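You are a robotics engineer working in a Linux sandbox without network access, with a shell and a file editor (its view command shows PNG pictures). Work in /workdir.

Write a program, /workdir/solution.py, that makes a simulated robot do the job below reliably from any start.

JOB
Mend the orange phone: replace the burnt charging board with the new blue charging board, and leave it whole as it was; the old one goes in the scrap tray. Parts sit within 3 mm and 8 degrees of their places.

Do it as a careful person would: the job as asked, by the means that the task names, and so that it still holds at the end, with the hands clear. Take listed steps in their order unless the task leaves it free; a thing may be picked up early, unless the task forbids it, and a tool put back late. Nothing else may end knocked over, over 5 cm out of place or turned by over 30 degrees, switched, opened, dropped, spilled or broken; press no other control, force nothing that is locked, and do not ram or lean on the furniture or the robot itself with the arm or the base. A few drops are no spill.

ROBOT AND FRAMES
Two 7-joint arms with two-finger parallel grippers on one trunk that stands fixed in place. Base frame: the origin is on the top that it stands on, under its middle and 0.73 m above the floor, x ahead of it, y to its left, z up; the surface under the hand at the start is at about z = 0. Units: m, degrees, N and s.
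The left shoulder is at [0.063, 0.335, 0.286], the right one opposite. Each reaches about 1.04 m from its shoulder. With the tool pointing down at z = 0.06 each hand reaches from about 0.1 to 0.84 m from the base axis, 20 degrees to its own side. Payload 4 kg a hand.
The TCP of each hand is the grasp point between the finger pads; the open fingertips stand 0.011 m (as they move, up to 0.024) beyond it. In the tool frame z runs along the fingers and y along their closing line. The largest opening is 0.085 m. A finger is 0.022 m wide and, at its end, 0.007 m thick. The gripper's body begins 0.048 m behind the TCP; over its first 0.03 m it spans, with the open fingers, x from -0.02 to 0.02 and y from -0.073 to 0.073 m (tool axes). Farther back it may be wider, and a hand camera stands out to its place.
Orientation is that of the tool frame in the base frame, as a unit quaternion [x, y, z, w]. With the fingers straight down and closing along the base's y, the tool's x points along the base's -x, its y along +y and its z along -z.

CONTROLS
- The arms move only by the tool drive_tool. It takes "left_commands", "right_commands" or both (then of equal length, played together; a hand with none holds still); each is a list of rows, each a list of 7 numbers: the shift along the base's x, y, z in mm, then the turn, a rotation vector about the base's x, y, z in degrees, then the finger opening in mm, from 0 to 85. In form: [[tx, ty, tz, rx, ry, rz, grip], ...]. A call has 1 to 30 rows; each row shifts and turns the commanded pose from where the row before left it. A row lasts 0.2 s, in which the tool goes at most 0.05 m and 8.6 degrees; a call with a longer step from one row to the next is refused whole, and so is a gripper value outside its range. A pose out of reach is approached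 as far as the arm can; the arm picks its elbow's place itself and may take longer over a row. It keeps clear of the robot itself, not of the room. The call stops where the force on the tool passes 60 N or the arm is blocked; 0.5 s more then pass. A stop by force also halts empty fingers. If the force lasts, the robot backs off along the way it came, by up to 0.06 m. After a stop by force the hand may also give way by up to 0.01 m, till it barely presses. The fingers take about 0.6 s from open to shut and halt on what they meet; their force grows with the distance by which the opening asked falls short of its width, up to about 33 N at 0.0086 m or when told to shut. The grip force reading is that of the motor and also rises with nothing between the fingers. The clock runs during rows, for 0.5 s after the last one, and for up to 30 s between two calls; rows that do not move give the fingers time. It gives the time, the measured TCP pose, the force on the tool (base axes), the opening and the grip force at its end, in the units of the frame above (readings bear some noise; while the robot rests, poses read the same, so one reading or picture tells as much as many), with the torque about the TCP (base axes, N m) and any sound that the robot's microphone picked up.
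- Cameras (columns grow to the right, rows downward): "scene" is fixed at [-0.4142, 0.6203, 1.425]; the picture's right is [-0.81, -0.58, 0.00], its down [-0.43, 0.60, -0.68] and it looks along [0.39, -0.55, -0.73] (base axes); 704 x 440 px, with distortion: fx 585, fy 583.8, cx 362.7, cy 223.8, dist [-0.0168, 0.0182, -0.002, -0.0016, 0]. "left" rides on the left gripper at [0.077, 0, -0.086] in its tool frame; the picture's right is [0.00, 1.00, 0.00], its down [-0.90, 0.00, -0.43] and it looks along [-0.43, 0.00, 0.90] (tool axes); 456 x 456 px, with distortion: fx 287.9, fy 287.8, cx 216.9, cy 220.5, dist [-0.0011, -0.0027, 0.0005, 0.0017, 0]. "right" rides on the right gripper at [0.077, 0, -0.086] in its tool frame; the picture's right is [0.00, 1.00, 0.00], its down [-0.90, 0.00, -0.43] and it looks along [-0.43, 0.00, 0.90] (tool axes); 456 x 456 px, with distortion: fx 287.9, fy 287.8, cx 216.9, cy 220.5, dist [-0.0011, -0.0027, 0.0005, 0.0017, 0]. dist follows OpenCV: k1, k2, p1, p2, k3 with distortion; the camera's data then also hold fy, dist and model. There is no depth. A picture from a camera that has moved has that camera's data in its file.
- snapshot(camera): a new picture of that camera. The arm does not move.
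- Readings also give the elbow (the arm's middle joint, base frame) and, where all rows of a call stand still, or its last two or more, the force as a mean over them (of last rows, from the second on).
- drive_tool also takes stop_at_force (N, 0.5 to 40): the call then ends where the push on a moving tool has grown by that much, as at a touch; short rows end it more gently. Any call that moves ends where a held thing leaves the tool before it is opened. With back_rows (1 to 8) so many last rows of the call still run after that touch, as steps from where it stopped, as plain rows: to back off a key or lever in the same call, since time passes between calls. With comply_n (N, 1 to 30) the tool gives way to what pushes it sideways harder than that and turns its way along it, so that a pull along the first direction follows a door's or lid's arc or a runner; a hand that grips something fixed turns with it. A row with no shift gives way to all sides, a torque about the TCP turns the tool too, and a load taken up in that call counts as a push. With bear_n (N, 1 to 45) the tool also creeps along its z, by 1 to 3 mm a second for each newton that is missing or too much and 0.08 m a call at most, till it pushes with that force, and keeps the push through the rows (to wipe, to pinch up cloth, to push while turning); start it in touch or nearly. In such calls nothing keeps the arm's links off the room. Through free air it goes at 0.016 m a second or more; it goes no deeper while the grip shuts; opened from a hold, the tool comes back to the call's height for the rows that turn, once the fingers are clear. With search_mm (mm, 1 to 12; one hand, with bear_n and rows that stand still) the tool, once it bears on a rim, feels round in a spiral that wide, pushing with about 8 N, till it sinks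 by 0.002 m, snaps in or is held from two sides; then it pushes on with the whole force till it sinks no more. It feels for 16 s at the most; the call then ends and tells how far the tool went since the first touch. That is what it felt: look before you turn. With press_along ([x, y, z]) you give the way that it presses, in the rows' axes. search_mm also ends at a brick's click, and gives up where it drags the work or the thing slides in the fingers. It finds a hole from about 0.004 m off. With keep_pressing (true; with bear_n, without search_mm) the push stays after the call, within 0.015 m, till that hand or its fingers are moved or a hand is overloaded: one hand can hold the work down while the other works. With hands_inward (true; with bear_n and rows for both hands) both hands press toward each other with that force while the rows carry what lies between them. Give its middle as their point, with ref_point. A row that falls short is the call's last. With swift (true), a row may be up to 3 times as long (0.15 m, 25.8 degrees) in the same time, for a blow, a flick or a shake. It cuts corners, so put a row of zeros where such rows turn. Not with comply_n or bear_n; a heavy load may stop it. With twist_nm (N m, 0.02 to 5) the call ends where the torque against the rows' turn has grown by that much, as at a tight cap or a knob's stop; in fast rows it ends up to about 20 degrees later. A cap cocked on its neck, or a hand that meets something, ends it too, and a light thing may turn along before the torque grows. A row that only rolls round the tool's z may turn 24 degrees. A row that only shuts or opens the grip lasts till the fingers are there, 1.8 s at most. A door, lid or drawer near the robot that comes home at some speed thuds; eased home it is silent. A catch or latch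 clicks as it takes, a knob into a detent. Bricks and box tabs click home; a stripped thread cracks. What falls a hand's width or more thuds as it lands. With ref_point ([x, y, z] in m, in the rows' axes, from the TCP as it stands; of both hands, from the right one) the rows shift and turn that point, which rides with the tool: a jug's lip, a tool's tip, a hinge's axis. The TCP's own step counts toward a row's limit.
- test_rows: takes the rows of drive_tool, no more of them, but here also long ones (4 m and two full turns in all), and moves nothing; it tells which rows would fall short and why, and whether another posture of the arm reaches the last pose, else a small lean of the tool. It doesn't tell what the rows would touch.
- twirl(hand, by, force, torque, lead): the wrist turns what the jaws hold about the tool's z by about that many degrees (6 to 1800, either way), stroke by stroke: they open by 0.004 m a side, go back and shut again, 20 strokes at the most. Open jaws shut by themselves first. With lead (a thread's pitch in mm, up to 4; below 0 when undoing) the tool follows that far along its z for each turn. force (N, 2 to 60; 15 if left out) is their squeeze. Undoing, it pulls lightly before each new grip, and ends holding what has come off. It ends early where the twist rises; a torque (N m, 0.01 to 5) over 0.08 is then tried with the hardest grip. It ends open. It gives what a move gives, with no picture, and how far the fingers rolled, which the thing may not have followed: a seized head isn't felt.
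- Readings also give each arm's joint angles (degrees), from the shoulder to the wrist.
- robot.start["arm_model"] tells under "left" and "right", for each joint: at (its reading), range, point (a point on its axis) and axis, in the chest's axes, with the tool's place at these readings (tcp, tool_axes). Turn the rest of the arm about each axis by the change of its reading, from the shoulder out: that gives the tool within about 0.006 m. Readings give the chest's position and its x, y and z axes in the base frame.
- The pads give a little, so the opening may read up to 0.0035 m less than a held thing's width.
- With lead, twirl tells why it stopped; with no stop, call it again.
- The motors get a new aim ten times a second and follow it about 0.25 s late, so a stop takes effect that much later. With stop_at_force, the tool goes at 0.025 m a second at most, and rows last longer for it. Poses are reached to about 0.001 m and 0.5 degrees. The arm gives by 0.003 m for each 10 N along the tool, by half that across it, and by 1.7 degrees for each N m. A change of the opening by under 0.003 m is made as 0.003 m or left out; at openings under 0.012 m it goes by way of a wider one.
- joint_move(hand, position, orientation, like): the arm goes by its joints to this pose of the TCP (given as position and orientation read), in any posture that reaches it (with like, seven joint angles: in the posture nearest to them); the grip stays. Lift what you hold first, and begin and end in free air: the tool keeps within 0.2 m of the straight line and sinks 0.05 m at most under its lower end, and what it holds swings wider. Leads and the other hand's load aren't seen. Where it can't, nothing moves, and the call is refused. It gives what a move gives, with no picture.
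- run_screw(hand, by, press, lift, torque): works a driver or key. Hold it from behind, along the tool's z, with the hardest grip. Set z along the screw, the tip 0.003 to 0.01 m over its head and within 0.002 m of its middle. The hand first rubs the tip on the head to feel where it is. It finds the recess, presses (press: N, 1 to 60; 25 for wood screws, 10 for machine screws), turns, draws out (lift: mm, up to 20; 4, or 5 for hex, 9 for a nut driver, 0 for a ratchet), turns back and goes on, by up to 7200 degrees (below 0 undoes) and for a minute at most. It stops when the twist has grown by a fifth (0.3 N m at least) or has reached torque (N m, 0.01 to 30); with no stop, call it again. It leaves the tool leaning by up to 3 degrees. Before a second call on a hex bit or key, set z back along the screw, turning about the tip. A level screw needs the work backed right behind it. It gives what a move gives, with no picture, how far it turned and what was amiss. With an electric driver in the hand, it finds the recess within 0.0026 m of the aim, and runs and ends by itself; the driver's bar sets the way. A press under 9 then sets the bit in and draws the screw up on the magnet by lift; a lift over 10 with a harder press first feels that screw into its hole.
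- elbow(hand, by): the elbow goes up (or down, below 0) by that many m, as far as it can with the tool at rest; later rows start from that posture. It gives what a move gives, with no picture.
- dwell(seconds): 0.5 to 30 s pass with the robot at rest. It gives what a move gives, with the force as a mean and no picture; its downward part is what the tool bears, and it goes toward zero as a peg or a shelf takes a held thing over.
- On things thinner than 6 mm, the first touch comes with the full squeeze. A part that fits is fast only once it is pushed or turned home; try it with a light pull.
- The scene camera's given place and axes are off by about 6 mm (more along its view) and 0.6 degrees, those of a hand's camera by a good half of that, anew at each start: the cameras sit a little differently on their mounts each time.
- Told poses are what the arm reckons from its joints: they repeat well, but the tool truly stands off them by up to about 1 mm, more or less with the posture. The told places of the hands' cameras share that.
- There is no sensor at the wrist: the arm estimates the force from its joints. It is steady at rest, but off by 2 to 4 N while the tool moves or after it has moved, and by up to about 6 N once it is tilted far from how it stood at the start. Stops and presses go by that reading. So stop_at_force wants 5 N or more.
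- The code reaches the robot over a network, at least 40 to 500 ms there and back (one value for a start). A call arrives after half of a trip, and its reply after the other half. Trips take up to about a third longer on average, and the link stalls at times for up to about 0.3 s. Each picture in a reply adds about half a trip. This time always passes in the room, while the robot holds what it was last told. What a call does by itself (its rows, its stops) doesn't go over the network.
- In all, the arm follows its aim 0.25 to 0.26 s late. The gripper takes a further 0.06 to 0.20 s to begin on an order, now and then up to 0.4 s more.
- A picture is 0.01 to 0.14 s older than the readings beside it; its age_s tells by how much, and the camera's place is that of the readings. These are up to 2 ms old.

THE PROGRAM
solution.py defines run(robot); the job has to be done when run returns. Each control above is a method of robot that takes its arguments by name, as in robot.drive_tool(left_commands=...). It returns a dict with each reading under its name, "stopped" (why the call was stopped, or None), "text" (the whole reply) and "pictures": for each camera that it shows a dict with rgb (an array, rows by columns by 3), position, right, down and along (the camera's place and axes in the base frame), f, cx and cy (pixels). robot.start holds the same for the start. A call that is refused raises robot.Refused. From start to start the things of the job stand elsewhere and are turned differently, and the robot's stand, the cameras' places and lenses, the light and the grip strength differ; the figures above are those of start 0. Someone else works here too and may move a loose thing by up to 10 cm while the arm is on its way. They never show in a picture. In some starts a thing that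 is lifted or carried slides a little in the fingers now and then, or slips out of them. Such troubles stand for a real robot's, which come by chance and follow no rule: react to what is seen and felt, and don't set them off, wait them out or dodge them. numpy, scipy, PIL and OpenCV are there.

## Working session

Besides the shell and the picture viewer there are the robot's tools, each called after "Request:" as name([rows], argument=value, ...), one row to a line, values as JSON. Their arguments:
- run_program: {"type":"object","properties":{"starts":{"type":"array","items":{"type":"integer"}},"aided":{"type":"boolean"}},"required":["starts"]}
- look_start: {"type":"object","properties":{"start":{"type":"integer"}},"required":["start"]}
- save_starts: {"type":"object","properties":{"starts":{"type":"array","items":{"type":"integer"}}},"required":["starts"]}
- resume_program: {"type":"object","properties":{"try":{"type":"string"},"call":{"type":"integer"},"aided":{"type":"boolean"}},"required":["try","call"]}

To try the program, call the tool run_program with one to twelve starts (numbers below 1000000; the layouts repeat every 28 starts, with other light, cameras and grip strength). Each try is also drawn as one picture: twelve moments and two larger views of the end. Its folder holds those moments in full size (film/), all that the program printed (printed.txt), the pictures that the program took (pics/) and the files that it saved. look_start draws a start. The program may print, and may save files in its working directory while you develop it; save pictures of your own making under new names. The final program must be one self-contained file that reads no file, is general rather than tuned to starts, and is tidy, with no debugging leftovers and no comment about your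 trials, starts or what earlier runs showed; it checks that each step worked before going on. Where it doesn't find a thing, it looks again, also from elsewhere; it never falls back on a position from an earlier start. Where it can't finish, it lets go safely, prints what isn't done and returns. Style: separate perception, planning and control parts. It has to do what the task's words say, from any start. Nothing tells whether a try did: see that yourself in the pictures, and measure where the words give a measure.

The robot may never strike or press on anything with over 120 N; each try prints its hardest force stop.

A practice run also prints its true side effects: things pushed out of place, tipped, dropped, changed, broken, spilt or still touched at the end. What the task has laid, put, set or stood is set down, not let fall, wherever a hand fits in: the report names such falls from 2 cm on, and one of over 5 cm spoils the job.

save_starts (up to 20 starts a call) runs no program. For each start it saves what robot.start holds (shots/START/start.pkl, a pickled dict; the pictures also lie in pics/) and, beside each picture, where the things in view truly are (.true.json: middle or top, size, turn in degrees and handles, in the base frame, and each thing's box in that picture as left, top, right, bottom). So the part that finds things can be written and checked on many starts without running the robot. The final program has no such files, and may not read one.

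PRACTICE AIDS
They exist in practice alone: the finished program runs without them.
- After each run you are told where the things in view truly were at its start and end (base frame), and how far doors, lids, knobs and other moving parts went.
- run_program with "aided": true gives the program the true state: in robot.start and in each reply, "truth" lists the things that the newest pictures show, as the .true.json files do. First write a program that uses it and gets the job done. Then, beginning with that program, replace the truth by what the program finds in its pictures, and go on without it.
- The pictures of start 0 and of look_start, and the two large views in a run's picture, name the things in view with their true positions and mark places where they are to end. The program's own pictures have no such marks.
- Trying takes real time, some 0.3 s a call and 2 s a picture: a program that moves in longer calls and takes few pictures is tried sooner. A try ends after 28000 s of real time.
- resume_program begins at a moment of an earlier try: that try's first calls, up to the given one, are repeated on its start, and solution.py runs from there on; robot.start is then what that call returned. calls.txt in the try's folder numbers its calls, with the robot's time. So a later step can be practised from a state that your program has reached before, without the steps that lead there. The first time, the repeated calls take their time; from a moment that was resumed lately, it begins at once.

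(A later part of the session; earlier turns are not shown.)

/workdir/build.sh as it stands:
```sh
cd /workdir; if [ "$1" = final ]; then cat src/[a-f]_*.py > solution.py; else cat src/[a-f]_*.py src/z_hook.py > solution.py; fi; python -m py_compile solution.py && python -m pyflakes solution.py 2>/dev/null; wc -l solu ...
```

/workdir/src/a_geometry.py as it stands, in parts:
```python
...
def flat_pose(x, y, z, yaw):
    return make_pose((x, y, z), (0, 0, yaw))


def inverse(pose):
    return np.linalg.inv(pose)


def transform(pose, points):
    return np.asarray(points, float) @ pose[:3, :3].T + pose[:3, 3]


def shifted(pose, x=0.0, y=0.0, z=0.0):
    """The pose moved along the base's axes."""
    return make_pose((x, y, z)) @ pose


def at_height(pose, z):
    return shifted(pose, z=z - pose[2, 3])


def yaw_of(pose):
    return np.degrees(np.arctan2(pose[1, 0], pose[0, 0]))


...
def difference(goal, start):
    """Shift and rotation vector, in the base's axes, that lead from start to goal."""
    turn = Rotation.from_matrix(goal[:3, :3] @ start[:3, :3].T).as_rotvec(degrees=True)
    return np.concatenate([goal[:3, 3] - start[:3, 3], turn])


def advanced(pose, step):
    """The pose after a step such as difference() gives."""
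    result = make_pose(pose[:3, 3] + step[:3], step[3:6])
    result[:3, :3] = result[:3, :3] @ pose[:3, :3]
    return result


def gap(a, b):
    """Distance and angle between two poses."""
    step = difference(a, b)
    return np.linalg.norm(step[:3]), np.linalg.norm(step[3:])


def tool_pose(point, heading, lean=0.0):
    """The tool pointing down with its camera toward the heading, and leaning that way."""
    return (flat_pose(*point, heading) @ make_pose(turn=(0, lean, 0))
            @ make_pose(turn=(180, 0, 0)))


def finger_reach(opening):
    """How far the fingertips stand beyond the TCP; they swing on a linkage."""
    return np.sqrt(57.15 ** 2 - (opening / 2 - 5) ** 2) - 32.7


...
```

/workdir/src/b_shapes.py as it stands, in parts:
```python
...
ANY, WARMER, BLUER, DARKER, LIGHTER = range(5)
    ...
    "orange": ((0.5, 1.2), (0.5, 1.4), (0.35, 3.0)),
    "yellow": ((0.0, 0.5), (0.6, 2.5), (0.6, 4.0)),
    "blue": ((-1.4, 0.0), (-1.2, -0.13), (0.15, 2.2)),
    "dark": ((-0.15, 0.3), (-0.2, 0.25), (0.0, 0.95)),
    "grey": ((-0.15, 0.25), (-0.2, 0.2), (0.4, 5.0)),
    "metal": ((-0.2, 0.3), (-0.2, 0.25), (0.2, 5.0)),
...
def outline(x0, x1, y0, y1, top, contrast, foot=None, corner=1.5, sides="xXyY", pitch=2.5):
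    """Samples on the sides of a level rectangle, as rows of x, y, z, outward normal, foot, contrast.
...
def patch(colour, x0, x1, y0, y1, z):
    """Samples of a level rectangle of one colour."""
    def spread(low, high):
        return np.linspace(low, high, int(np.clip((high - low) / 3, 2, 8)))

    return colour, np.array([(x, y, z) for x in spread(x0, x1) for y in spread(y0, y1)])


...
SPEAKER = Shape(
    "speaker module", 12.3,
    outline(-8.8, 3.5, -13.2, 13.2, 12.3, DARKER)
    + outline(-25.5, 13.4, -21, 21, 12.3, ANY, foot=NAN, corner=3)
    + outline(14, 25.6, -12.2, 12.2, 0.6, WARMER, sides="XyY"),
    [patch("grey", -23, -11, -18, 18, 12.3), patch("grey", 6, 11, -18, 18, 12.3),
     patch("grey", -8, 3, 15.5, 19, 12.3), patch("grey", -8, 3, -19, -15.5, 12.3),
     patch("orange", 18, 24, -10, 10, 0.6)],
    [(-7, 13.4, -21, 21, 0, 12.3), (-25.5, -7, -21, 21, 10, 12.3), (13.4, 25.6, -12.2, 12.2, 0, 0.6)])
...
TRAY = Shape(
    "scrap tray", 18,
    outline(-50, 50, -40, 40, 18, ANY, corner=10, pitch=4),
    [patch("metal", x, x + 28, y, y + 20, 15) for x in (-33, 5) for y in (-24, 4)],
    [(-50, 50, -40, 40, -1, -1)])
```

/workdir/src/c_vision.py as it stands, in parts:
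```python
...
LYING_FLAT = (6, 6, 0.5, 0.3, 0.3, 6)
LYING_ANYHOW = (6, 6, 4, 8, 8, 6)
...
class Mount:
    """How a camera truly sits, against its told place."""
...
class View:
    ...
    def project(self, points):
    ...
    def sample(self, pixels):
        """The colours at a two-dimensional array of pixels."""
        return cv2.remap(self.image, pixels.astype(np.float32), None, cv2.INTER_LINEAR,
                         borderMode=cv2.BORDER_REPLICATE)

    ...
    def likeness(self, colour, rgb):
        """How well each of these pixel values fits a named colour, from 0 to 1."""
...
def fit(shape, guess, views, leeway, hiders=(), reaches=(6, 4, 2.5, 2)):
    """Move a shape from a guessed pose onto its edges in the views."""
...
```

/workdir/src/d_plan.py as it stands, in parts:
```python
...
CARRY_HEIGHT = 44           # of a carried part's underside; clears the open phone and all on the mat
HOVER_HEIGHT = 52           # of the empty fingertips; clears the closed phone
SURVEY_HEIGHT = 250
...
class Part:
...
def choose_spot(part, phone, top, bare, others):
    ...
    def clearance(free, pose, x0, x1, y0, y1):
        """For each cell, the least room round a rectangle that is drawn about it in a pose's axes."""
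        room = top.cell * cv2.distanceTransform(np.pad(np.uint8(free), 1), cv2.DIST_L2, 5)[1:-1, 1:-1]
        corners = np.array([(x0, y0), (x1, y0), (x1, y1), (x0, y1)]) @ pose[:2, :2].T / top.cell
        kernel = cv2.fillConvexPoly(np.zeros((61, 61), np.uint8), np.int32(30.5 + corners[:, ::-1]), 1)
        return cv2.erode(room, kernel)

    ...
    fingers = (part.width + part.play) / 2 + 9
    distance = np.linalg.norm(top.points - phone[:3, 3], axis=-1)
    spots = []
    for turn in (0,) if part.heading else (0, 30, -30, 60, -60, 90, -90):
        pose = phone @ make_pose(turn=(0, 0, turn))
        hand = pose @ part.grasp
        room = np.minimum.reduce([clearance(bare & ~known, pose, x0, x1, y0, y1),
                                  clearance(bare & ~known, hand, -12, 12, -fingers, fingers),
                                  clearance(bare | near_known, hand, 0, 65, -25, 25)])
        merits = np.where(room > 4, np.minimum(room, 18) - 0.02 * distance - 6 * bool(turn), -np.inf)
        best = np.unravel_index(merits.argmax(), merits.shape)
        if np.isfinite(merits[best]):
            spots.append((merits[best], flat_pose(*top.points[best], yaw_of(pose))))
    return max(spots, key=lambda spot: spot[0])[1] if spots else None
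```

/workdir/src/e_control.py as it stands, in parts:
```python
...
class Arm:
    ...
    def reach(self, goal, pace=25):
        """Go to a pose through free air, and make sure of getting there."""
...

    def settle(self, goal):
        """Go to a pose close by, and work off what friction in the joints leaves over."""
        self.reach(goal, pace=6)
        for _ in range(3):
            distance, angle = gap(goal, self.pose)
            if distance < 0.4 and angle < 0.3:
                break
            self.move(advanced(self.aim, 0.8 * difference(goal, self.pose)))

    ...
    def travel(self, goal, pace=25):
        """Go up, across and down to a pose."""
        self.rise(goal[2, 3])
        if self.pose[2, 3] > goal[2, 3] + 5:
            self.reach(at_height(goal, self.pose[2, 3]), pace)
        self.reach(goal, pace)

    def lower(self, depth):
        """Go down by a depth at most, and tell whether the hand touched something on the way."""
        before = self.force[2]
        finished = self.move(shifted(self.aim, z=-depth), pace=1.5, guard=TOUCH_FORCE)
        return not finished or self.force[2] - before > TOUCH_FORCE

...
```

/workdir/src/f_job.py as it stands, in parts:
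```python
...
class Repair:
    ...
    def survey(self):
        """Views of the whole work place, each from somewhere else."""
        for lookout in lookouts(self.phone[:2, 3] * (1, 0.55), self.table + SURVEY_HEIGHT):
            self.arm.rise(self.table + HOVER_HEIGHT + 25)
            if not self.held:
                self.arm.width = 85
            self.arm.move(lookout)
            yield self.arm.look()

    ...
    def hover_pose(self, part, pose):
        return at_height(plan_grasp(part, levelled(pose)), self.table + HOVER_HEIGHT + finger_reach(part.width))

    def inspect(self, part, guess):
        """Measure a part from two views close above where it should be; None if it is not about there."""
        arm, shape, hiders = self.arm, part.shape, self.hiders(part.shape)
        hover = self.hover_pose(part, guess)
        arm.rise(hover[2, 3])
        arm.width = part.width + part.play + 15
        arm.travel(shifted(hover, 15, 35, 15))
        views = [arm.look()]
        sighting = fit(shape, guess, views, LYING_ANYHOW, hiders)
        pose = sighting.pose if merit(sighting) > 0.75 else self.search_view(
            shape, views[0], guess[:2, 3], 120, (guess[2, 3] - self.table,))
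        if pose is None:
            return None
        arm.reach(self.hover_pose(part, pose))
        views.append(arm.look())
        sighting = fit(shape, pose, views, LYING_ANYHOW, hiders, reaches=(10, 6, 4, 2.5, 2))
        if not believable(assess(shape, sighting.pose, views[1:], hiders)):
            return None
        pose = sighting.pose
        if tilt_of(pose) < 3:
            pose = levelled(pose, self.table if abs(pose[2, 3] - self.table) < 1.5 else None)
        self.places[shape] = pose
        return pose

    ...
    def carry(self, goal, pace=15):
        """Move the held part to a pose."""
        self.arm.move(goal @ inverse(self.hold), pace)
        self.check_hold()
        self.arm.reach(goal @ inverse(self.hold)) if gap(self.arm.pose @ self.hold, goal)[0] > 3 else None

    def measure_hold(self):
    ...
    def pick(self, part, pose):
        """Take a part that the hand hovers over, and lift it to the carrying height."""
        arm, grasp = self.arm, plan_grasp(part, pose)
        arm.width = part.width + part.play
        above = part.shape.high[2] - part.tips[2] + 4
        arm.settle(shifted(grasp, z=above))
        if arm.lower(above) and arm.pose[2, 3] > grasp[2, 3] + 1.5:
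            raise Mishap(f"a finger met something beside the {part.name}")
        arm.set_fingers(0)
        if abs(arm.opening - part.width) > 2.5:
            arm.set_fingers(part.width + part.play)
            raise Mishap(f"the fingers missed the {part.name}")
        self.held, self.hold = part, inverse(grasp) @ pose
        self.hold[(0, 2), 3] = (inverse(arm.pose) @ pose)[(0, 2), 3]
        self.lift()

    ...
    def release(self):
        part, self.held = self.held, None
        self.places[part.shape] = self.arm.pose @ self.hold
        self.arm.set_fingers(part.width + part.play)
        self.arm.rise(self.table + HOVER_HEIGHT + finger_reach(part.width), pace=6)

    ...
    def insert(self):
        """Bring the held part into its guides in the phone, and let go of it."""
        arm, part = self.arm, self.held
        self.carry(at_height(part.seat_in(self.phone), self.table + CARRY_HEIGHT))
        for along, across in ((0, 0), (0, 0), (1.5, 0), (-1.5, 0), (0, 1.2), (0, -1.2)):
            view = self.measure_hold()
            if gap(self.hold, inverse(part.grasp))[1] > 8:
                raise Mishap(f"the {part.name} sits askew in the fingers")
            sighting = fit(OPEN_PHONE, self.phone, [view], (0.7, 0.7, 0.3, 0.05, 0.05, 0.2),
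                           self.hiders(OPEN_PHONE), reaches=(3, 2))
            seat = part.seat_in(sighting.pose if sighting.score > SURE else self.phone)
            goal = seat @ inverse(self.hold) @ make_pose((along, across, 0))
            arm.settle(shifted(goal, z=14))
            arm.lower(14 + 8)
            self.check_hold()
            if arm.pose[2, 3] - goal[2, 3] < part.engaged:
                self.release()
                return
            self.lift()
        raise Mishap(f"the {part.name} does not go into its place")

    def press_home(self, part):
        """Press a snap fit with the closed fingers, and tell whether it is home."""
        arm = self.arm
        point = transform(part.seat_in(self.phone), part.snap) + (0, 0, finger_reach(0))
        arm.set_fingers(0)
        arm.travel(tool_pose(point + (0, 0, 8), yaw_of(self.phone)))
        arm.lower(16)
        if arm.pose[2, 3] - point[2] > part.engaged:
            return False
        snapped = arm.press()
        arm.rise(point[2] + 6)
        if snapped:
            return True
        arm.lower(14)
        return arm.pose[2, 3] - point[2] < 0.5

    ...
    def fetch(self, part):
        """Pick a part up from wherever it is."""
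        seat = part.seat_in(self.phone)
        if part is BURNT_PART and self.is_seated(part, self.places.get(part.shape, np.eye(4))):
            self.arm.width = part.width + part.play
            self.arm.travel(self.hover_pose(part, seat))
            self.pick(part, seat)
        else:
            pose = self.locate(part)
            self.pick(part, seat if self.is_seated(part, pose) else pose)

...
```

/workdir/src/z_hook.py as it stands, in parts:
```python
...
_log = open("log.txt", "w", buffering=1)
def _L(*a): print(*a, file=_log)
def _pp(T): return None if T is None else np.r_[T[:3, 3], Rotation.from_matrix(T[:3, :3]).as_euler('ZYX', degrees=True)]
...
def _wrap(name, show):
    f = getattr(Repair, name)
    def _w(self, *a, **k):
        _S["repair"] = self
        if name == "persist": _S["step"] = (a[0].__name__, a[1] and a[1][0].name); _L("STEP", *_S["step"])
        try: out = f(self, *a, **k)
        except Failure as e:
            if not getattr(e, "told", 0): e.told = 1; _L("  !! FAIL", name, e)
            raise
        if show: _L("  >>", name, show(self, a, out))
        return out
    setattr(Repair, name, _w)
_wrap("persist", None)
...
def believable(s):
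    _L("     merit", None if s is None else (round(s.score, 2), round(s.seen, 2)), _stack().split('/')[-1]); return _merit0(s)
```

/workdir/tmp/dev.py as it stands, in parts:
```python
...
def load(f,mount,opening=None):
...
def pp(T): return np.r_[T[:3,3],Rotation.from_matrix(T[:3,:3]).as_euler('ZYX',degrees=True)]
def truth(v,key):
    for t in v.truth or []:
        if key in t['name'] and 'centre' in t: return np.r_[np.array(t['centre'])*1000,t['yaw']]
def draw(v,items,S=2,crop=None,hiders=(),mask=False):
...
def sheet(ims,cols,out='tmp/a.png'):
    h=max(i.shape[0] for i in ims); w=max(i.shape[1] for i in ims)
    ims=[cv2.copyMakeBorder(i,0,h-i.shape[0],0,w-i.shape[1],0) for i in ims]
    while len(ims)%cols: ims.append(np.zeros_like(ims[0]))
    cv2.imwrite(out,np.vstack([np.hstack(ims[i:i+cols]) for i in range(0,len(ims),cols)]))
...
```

```bash
cd /workdir && cat > tmp/t9.py <<'E'
exec(open('tmp/dev.py').read())
ims=[]
for f in ['013_start3/v020','013_start3/v021','013_start3/v023','013_start3/v022','013_start12/v020','013_start12/v021']:
    m=Mount(); v=load(f'runs/{f}.pkl',m); m.error=v.d['mount']
    t=truth(v,'speaker'); print(f,t,pp(v.tool))
    P=v.d['places']['speaker module']
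    if v.d['held']: P=v.tool@v.d['hold']
    s=fit(SPEAKER,P,[v],LYING_ANYHOW); print(pp(P),pp(s.pose),s.score,s.seen)
    for colour,pts in SPEAKER.patches:
        rgb=v.sample(v.project(transform(s.pose,pts))[None])[0]; lg=np.log(rgb+6)
        print('  ',colour,rgb.mean(0),np.median(lg[:,0]-lg[:,1]).round(2),np.median(lg[:,1]-lg[:,2]).round(2),(rgb.mean()/v.brightness).round(2),v.likeness(colour,rgb).mean().round(2))
    u=v.project(P[:3,3]); ims.append(draw(v,[(SPEAKER,s.pose)],S=3,crop=(*u,90)))
sheet(ims,3)
E
python tmp/t9.py
```

```text
013_start3/v020 [ 164. -275.   32.  -90.] [ 181.5  -239.7    88.3    -0.46   -0.23 -179.77]
[ 164.52 -275.53   25.69   -0.59    0.03   -0.  ] [ 163.56 -275.79   24.27   -0.56    0.51   -0.63] 0.9589161071939699 0.631578947368421
   grey [70.53 65.96 62.65] 0.04 0.04 0.88 0.92
   grey [54.52 52.   50.57] 0.04 0.03 0.69 1.0
   grey [65.76 63.18 60.94] 0.04 0.03 0.84 1.0
   grey [57.84 49.24 43.56] 0.16 0.12 0.67 0.91
   orange [83.7  48.19 19.5 ] 0.5 0.73 0.67 0.95
013_start3/v021 [ 164. -275.   32.  -90.] [ 166.3  -275.2    73.4     0.11   -0.23 -179.89]
[ 164.52 -275.53   25.69   -0.59    0.03   -0.  ] [ 164.66 -275.68   25.59   -0.48   -0.48   -0.08] 0.9774431559502582 1.0
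   grey [64.11 61.54 59.06] 0.04 0.04 0.91 1.0
   grey [44.23 41.82 40.55] 0.05 0.03 0.62 1.0
   grey [60.17 57.15 54.28] 0.04 0.04 0.84 1.0
   grey [46.76 44.47 43.21] 0.05 0.03 0.66 1.0
   orange [92.82 52.59 19.59] 0.52 0.87 0.81 0.99
013_start3/v023 [301. -35.   6. 180.] [ 316.6    -3.     89.    -90.4     0.08 -179.92]
[301.04 -35.93  -0.18 -90.4   -0.37   0.2 ] [301.44 -35.98  -0.64 -90.54   0.66   0.16] 0.646187917949515 1.0
   grey [92.45 88.25 83.65] 0.04 0.05 0.91 1.0
   grey [101.13  96.5   91.19] 0.04 0.05 0.99 1.0
   grey [83.34 79.5  75.37] 0.04 0.05 0.82 1.0
   grey [111.53 106.18 100.73] 0.05 0.05 1.09 1.0
   orange [176.95 123.34  85.55] 0.34 0.34 1.32 0.0
013_start3/v022 [ 164. -274.   50.  -90.] [ 166.4  -275.3    72.6    -0.34    0.23  179.88]
[ 164.32 -275.35   43.89   -0.34    0.23   -0.12] [ 164.66 -275.34   44.02   -0.42   -0.21    0.2 ] 0.8145289932892072 0.7362637362637363
   grey [60.06 57.64 55.36] 0.04 0.04 0.89 1.0
   grey [26.6  24.94 24.03] 0.05 0.03 0.39 0.74
   grey [33.61 31.67 29.67] 0.05 0.06 0.49 0.54
   grey [30.27 28.9  27.82] 0.03 0.04 0.45 0.83
   orange [89.22 48.85 13.78] 0.55 1.07 0.78 1.0
013_start12/v020 [ 164. -275.   32.  -90.] [ 181.4  -240.3    89.      0.46   -0.23 -179.89]
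[ 164.41 -274.98   26.      0.14    0.04   -0.01] [ 163.83 -275.63   24.34    0.23    0.2    -0.8 ] 0.7611542150745344 0.6578947368421053
   grey [60.13 58.91 61.4 ] -0.01 -0.04 0.81 0.8
   grey [45.19 45.19 47.93] 0.0 -0.05 0.62 1.0
   grey [52.66 52.93 56.36] -0.0 -0.05 0.72 1.0
   grey [31.03 24.65 22.39] 0.19 0.07 0.35 0.18
   orange [77.74 48.66 25.91] 0.43 0.53 0.68 0.13
013_start12/v021 [ 164. -275.   32.  -90.] [ 204.7  -273.1    74.1     1.37   -0.35 -179.77]
[ 164.41 -274.98   26.      0.14    0.04   -0.01] [ 163.69 -275.14   25.      0.17    1.77   -0.47] 0.772182415501811 1.0
   grey [89.47 90.81 95.51] -0.01 -0.05 1.11 1.0
   grey [78.5  79.18 83.08] -0.01 -0.04 0.97 1.0
   grey [88.6  89.02 93.33] -0.0 -0.05 1.09 1.0
   grey [80.22 81.06 85.28] -0.01 -0.05 1.0 1.0
   orange [99.07 62.01 31.29] 0.44 0.6 0.78 0.26
```

View /workdir/tmp/a.png

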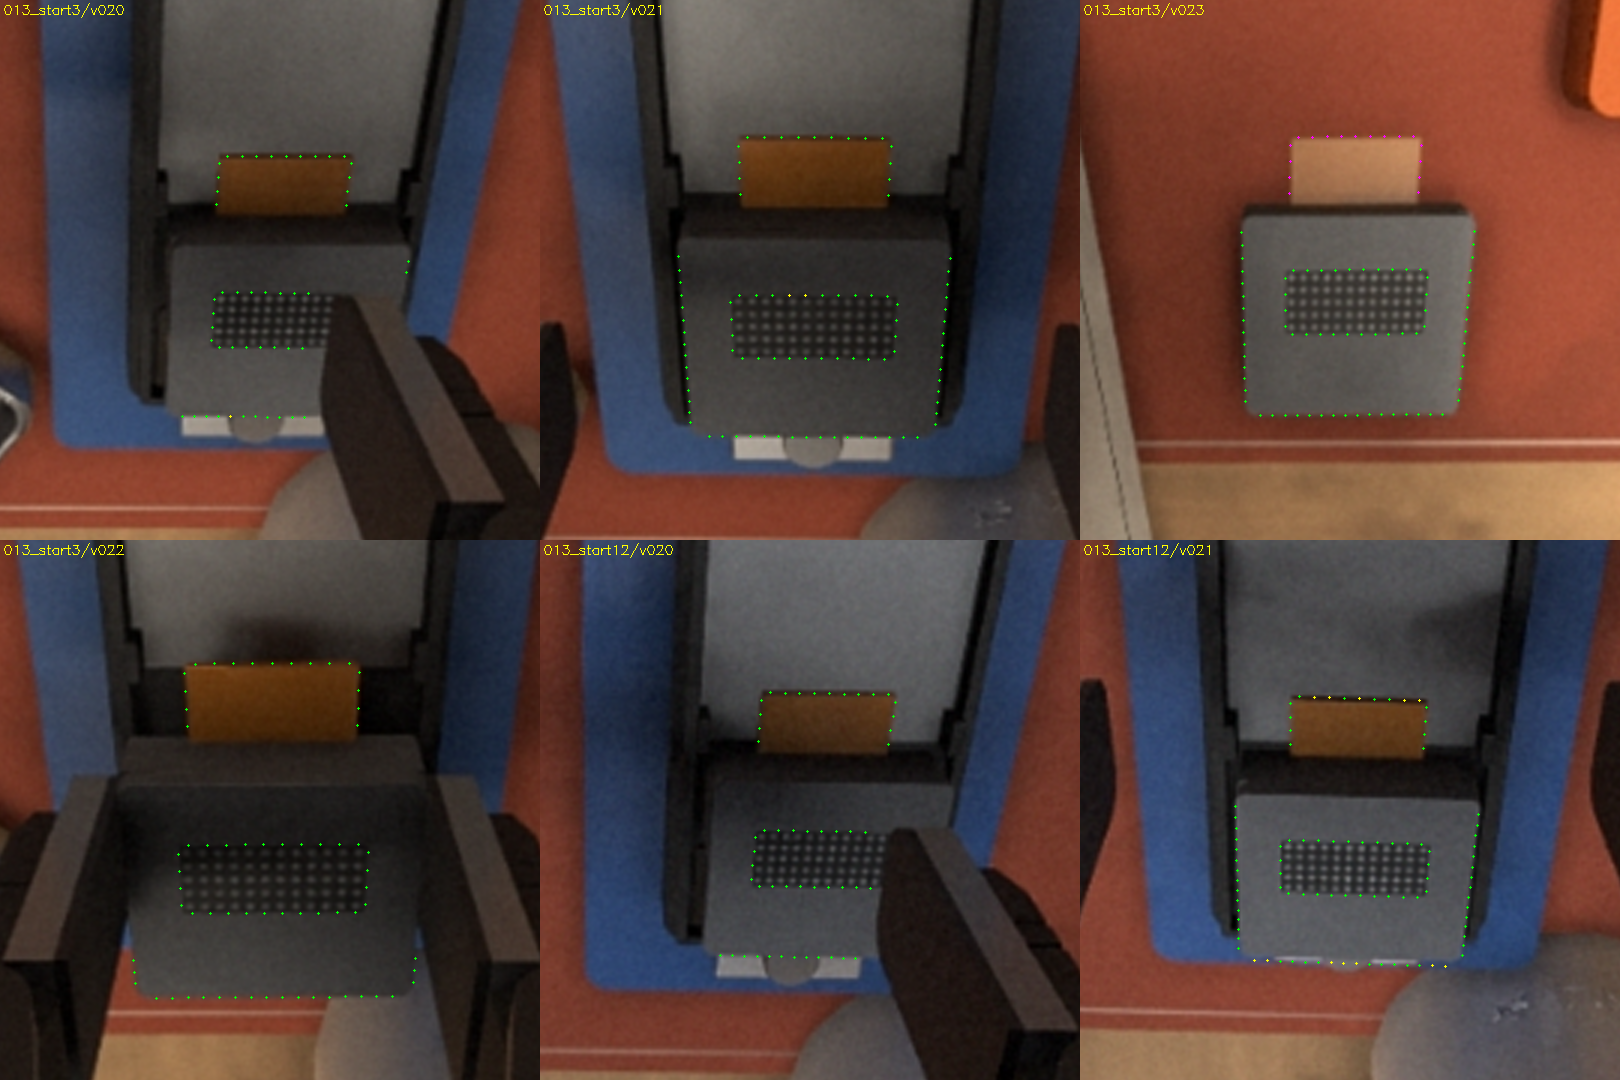

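```bash
cd /workdir && grep -n "STEP" runs/013_start3/log.txt; awk '/STEP _w burnt/{f=1} f' runs/013_start3/log.txt | cut -c1-330 | head -24
```

```text
1:STEP find_phone ()
10:STEP _w ()
31:STEP _w back cover
67:STEP _w battery
104:STEP _w speaker module
261:STEP _w burnt charging board
STEP _w burnt charging board
    156 t368 scrap/find/survey/rise/reach/move p[105.9 -63.1  76.6] h-1.0 F[ 0.5 -0.4 -0.8] o67.7  
    157 t371 scrap/find/survey/move p[ 195.2 -151.4  249. ] h-0.5 F[ 1.6 -0.7 -0.6] o85.2  
  VIEW 44 call 158 scrap/find/survey
     merit (np.float64(0.78), np.float64(1.0)) search_view
  >> search_view ('scrap tray', array([ 109.25, -168.15,   -0.64,  -37.06,    0.01,    0.2 ]))
    159 t378 scrap/fetch/travel/reach/move p[ 148.1 -260.9  247.4] h83.2 F[1.1 1.1 0.8] o20.4  ["left hand out of reach, approached as far as the arm can: row 12 (row 12: the arm would meet the robot's body; short by 0.008 m and 6.0 degrees)"]
    160 t379 scrap/fetch/travel/reach/move p[ 146.7 -262.8  248. ] h85.4 F[0.9 0.5 1.5] o20.4  ['left hand out of reach, approached as far as the arm can: row 1 (row 1: the arm would meet the other arm; short by 0.005 m and 4.0 degrees)']
  !! FAIL scrap the hand did not get where it was sent
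    161 t382 scrap/find/survey/move p[ 195.2 -151.5  250.3] h0.1 F[ 0.4 -0.1  0. ] o85.2  
  VIEW 45 call 162 scrap/find/survey
     merit (np.float64(0.79), np.float64(1.0)) search_view
  >> search_view ('scrap tray', array([ 108.35, -167.99,   -0.56,  142.82,   -0.02,   -0.17]))
    163 t388 scrap/fetch/travel/reach/move p[ 148.6 -260.7  252. ] h83.5 F[1.4 1.3 0. ] o20.7  ['left hand out of reach, approached as far as the arm can: row 12 (row 12: the arm would meet the other arm; short by 0.009 m and 6.0 degrees)']
    164 t389 scrap/fetch/travel/reach/move p[ 147.3 -263.   250.7] h85.4 F[ 1.4 -0.7  0. ] o20.7  ['left hand out of reach, approached as far as the arm can: row 1 (row 1: the arm would meet the other arm; short by 0.005 m and 4.0 degrees)']
  !! FAIL scrap the hand did not get where it was sent
    165 t393 scrap/find/survey/move p[ 195.1 -151.8  249.8] h0.4 F[-0.3 -0.4  0.7] o84.8  
  VIEW 46 call 166 scrap/find/survey
     merit (np.float64(0.66), np.float64(1.0)) search_view
  >> search_view ('scrap tray', array([ 108.05, -165.77,   -0.59,  -33.82,   -0.16,    0.06]))
    167 t399 scrap/fetch/travel/reach/move p[ 148.5 -260.1  249.5] h83.5 F[1.7 0.4 0.7] o21.3  ["left hand out of reach, approached as far as the arm can: row 12 (row 12: the arm would meet the robot's body; short by 0.009 m and 6.0 degrees)"]
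    168 t400 scrap/fetch/travel/reach/move p[ 146.3 -263.1  250.7] h86.0 F[ 0.9 -0.9 -0.7] o21.3  ['left hand out of reach, approached as far as the arm can: row 1 (row 1: the arm would meet the other arm; short by 0.005 m and 4.0 degrees)']
  !! FAIL scrap the hand did not get where it was sent
    169 t403 scrap/find/survey/move p[ 196.3 -152.6  248.7] h-0.3 F[ 0.8 -0.9  0.2] o84.8  
```

```bash
cd /workdir && cat > tmp/t9.py <<'E'
exec(open('tmp/dev.py').read())
ims=[]
for f in ['013_start3/v007','013_start3/v013','013_start3/v030','013_start3/v017','013_start12/v007','013_start12/v002']:
    m=Mount(); v=load(f'runs/{f}.pkl',m); m.error=pickle.load(open(f'runs/{f[:-4]}v010.pkl','rb'))['mount']
    t=truth(v,'tray'); print(f,t,pp(v.tool))
    if t is None: continue
    P=flat_pose(t[0],t[1],0,t[3]+90)
    s=fit(TRAY,P,[v],LYING_FLAT); print(pp(P),pp(s.pose),s.score,s.seen)
    u=v.project(P[:3,3]); ims.append(draw(v,[(TRAY,s.pose)],S=3,crop=(*u,90)))
print([t for t in v.truth if 'tray' in t['name']])
sheet(ims,3)
E
python tmp/t9.py
```

```text
013_start3/v007 [ 105. -167.    9.  -36.] [ 195.2  -151.7   249.5     0.24  -14.82  179.97]
[ 105. -167.    0.   54.    0.    0.] [ 103.9  -171.04   -0.07   52.94    0.     -0.04] 0.5671113416663087 1.0
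013_start3/v013 [ 105. -167.    9.  -36.] [ 196.   -151.8   249.8     0.15  -15.06  179.75]
[ 105. -167.    0.   54.    0.    0.] [ 103.9  -170.78    0.04   53.09    0.02   -0.01] 0.564557593391901 1.0
013_start3/v030 [ 105. -167.    9.  -36.] [ 195.8  -151.9   248.5     0.03  -15.06  179.76]
[ 105. -167.    0.   54.    0.    0.] [ 104.43 -170.68    0.1    53.29    0.06    0.05] 0.6130224336373964 1.0
013_start3/v017 [ 105. -167.    9.  -36.] [ 231.8  -148.     88.5    -0.34   -0.46 -179.77]
[ 105. -167.    0.   54.    0.    0.] [ 101.26 -162.22   -0.12   53.42   -0.08    0.02] 0.6684303510269087 0.9
013_start12/v007 [ 320. -196.    9.  -63.] [ 195.5 -151.   249.5   -0.1  -14.7  179.9]
[ 320. -196.    0.   27.    0.    0.] [ 320.72 -196.94    0.01   27.41   -0.02    0.  ] 0.5290170690966555 1.0
013_start12/v002 [ 320. -196.    9.  -63.] [ 238.4  -258.7   180.3    -0.34    0.23  180.  ]
[ 320. -196.    0.   27.    0.    0.] [ 320.01 -197.23    0.02   26.8    -0.06   -0.01] 0.45005312951174875 0.8
[{'name': 'scrap tray', 'centre': [0.32, -0.196, 0.009], 'size': [0.1, 0.08, 0.018], 'yaw': -63.0, 'tilt': 0, 'foot_top_z': [0.0, 0.018]}]
```

View /workdir/tmp/a.png

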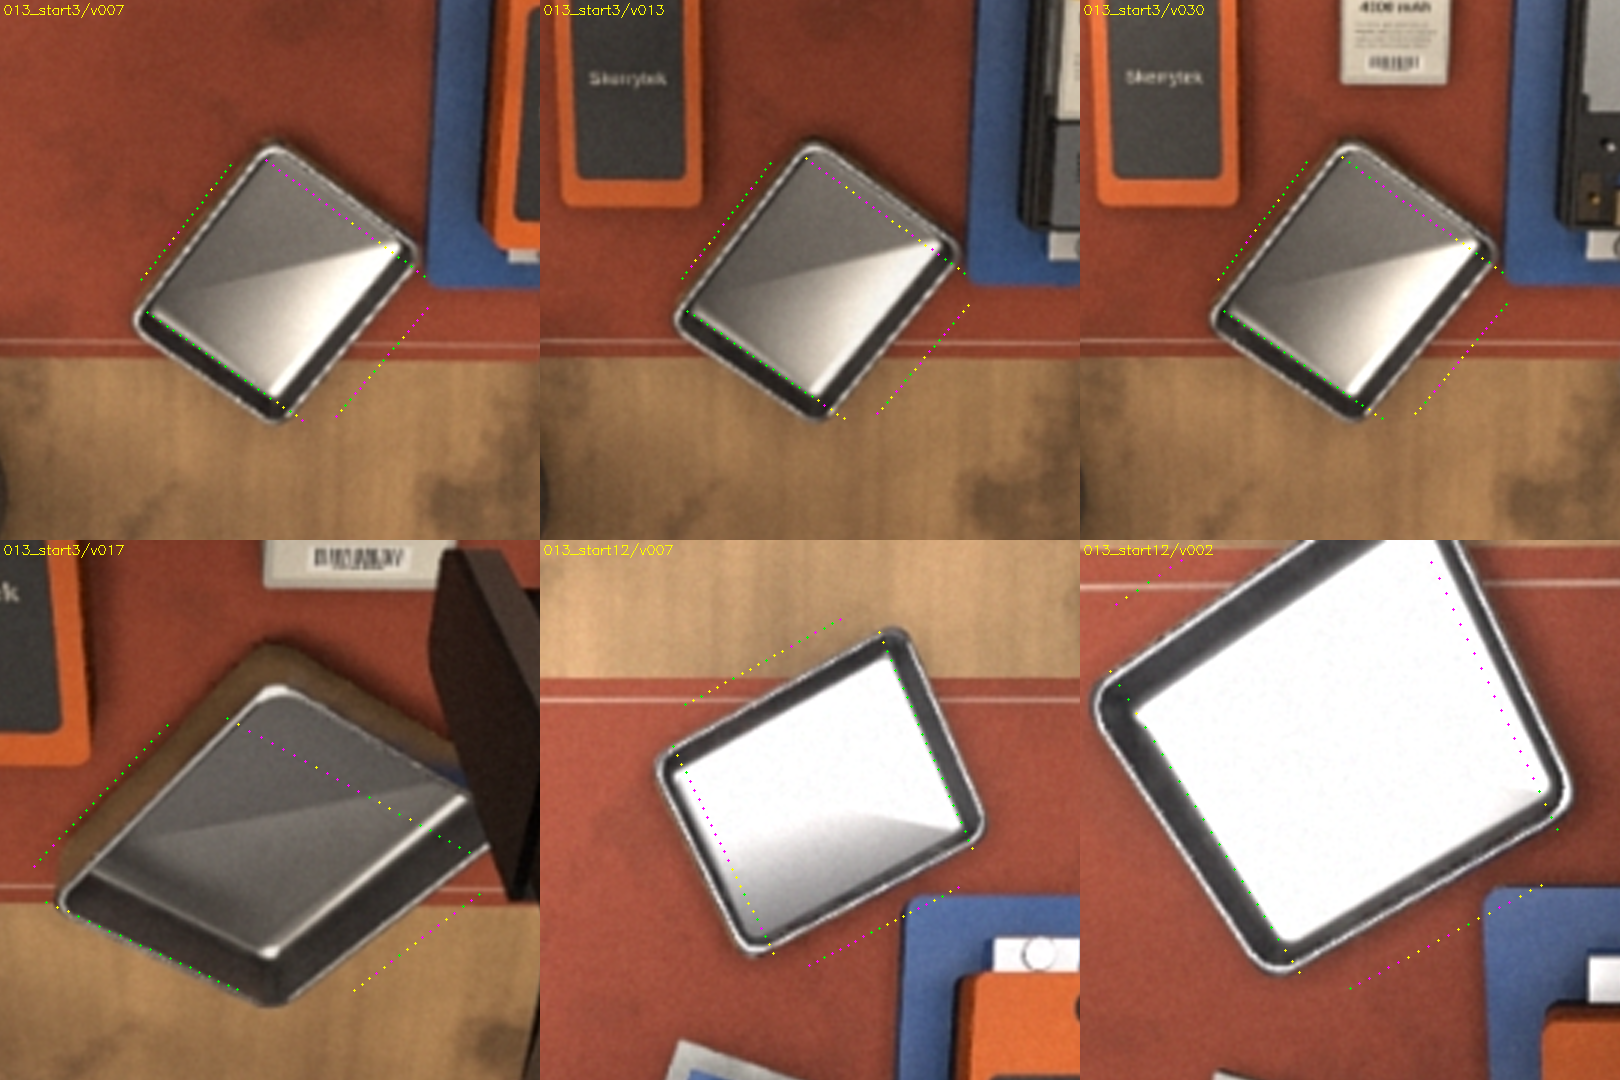

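```bash
cd /workdir && sed -n 31,104p runs/013_start3/log.txt | grep "^    [0-9]" | grep -E "pick|set_down" | cut -c1-190 | sed 's/take_out\///'
```

```text
    28 t57 fetch/pick/settle/reach/move p[ 195.9 -276.3   65.2] h-0.3 F[-0.8  0.1  2.5] o66.8  
    29 t58 fetch/pick/settle/move p[ 195.5 -275.4   65.6] h-0.8 F[ 1.2 -0.6  1.6] o66.8  
    30 t60 fetch/pick/settle/move p[ 195.7 -276.5   65.2] h-0.5 F[ 0.5 -0.2  1.5] o66.8  
    31 t61 fetch/pick/settle/move p[ 195.1 -275.4   65.5] h-0.5 F[ 0.7 -0.5  1.2] o66.8  
    32 t64 fetch/pick/lower/move p[ 195.3 -275.7   48.9] h-0.5 F[ 1.4 -0.8  2.7] o66.8  
    33 t65 fetch/pick/set_fingers p[ 195.3 -275.7   49.1] h-0.3 F[-0.7 -1.1  0.8] o55.9  
    34 t68 fetch/pick/lift/move p[ 195.6 -275.7   67. ] h-0.5 F[0.7 0.8 0.3] o55.9  ['heard: pop']
    36 t72 set_down/carry/move p[202.3 -93.5  67.4] h-0.5 F[ 0.5  0.1 -0.5] o55.9  
    37 t79 set_down/lower/move p[201.9 -93.9  23.5] h-0.5 F[0.6 0.5 1.3] o55.9 stopped in row 30 F; the commanded pose now lies on the row's line, as far along as the tool got 
    38 t80 set_down/release/set_fingers p[201.9 -93.9  23.5] h-0.5 F[0.3 0.5 1. ] o67.2  
    39 t83 set_down/release/rise/reach/move p[202.3 -93.8  71. ] h-0.5 F[ 1.  -0.1  0.5] o66.8  
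    53 t106 fetch/pick/settle/reach/move p[ 210.5 -275.8   62.7] h-0.5 F[0.8 0.5 2.1] o52.0  
    54 t107 fetch/pick/settle/move p[ 210.9 -276.    63.4] h-0.5 F[0.5 0.1 1.7] o52.0  
    55 t108 fetch/pick/settle/move p[ 210.9 -276.    63.3] h-0.5 F[0.5 0.  1.5] o52.0  
    56 t110 fetch/pick/settle/move p[ 210.7 -276.1   63.2] h-0.5 F[ 1.2 -0.9  1.4] o52.0  
    57 t112 fetch/pick/lower/move p[ 210.3 -275.8   52.6] h-0.6 F[1.4 0.  1. ] o52.0  
    58 t113 fetch/pick/set_fingers p[ 210.4 -275.9   53. ] h-0.6 F[ 0.3 -0.1  1.4] o42.0  
    59 t115 fetch/pick/lift/move p[ 210.5 -276.4   70. ] h-0.6 F[ 1.  -0.2 -0.5] o42.0  
    61 t118 set_down/carry/move p[ 217.7 -182.7   69.5] h-0.6 F[ 0.8 -0.3 -0.2] o42.0  
    62 t125 set_down/lower/move p[ 217.6 -183.5   26. ] h-0.6 F[0.6 0.5 2.9] o42.0  
    63 t126 set_down/lower/move p[ 217.6 -183.4   25.7] h-0.7 F[ 0.6 -0.2  1.8] o42.0 stopped in row 4 F; the commanded pose now lies on the row's line, as far along as the tool got
    64 t128 set_down/release/set_fingers p[ 217.6 -183.6   25.6] h-0.7 F[0.4 0.6 1.1] o52.0  
    65 t131 set_down/release/rise/reach/move p[ 217.8 -182.8   73.3] h-0.7 F[ 0.2  0.  -0.4] o52.0  
```

```bash
cd /workdir && python - <<'E'
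import re
def sub(f,a,b,n=1):
    s=open(f).read(); assert s.count(a)>=1,(f,a); open(f,'w').write(s.replace(a,b) if n==0 else s.replace(a,b,n))
f='src/b_shapes.py'
sub(f,'''    "yellow":''','''    "amber": ((0.2, 0.75), (0.25, 1.5), (0.3, 3.0)),
    "yellow":''')
sub(f,'outline(14, 25.6, -12.2, 12.2, 0.6, WARMER, sides="XyY")','outline(14, 25.6, -12.2, 12.2, 0.6, ANY, sides="XyY")')
sub(f,'patch("orange", 18, 24, -10, 10, 0.6)','patch("amber", 18, 24, -10, 10, 0.6)')
sub(f,'"grey": ((-0.15, 0.25), (-0.2, 0.2), (0.4, 5.0))','"grey": ((-0.15, 0.25), (-0.2, 0.2), (0.25, 5.0))')
sub(f,'outline(-50, 50, -40, 40, 18, ANY, corner=10, pitch=4)','outline(-50, 50, -40, 40, 18, BLUER, corner=10, pitch=4)')
f='src/d_plan.py'
sub(f,'HOVER_HEIGHT = 52           # of the empty fingertips; clears the closed phone','HOVER_HEIGHT = 76           # of the empty tool; its fingertips clear the closed phone')
sub(f,'''                                  clearance(bare | near_known, hand, 0, 65, -25, 25)])''','''                                  clearance(bare | near_known, hand, -12, 12, -50, 50),
                                  clearance(bare | near_known, hand, 0, 65, -25, 25)])''')
f='src/e_control.py'
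s=open(f).read()
a=s.index('    def settle('); b=s.index('    def lower(')
s=s[:a]+'''    def descend(self, goal, heights):
        """Come down toward a pose in stages, working off what friction in the joints leaves over."""
        bias = np.zeros(6)
        for height in heights:
            stage = shifted(goal, z=height)
            self.reach(advanced(stage, bias), pace=4)
            bias += 0.8 * difference(stage, self.pose)

    def rise(self, z, pace=10):
        if self.pose[2, 3] < z - 2:
            self.reach(at_height(self.aim, z), pace)

'''+s[b:]
open(f,'w').write(s)
f='src/f_job.py'
sub(f,'self.arm.rise(self.table + HOVER_HEIGHT + 25)','self.arm.rise(self.table + HOVER_HEIGHT)')
sub(f,'self.table + HOVER_HEIGHT + finger_reach(part.width))','self.table + HOVER_HEIGHT)')
sub(f,'self.table + HOVER_HEIGHT + finger_reach(part.width), pace=6)','self.table + HOVER_HEIGHT, pace=6)')
sub(f,'arm.travel(shifted(hover, 15, 35, 15))','arm.reach(shifted(hover, 0, 35, 25))')
sub(f,'arm.settle(shifted(grasp, z=above))','arm.descend(grasp, (above + 5, above))')
sub(f,'''            arm.settle(shifted(goal, z=14))
            arm.lower(14 + 8)''','''            arm.descend(goal, (15, 11.5, 8))
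            arm.lower(16)''')
sub(f,'arm.travel(tool_pose(point + (0, 0, 8), yaw_of(self.phone)))','arm.reach(tool_pose(point + (0, 0, 10), yaw_of(self.phone)))')
sub(f,'''        arm.lower(16)
        if arm.pose[2, 3] - point[2] > part.engaged:''','''        arm.lower(18)
        if arm.pose[2, 3] - point[2] > part.engaged:''')
sub(f,'self.arm.travel(self.hover_pose(part, seat))','self.arm.reach(self.hover_pose(part, seat))')
sub(f,'''        self.arm.reach(goal @ inverse(self.hold)) if gap(self.arm.pose @ self.hold, goal)[0] > 3 else None
''','''        if gap(self.arm.pose @ self.hold, goal)[0] > 3:
            self.arm.reach(goal @ inverse(self.hold), pace)
''')
f='src/z_hook.py'
sub(f,'''    setattr(Repair, name, _w)''','''    _w.__name__ = name
    setattr(Repair, name, _w)''')
sub(f,'(round(s.score, 2), round(s.seen, 2))','f"{s.score:.2f} {s.seen:.2f}"')
sub(f,'def _L(*a): print(*a, file=_log)','def _L(*a): print(*(str(x).replace("array", "").replace("; the commanded pose now lies on the row\'s line, as far along as the tool got", "") for x in a), file=_log)')
E
sh build.sh
```

```text
1178 solution.py
```

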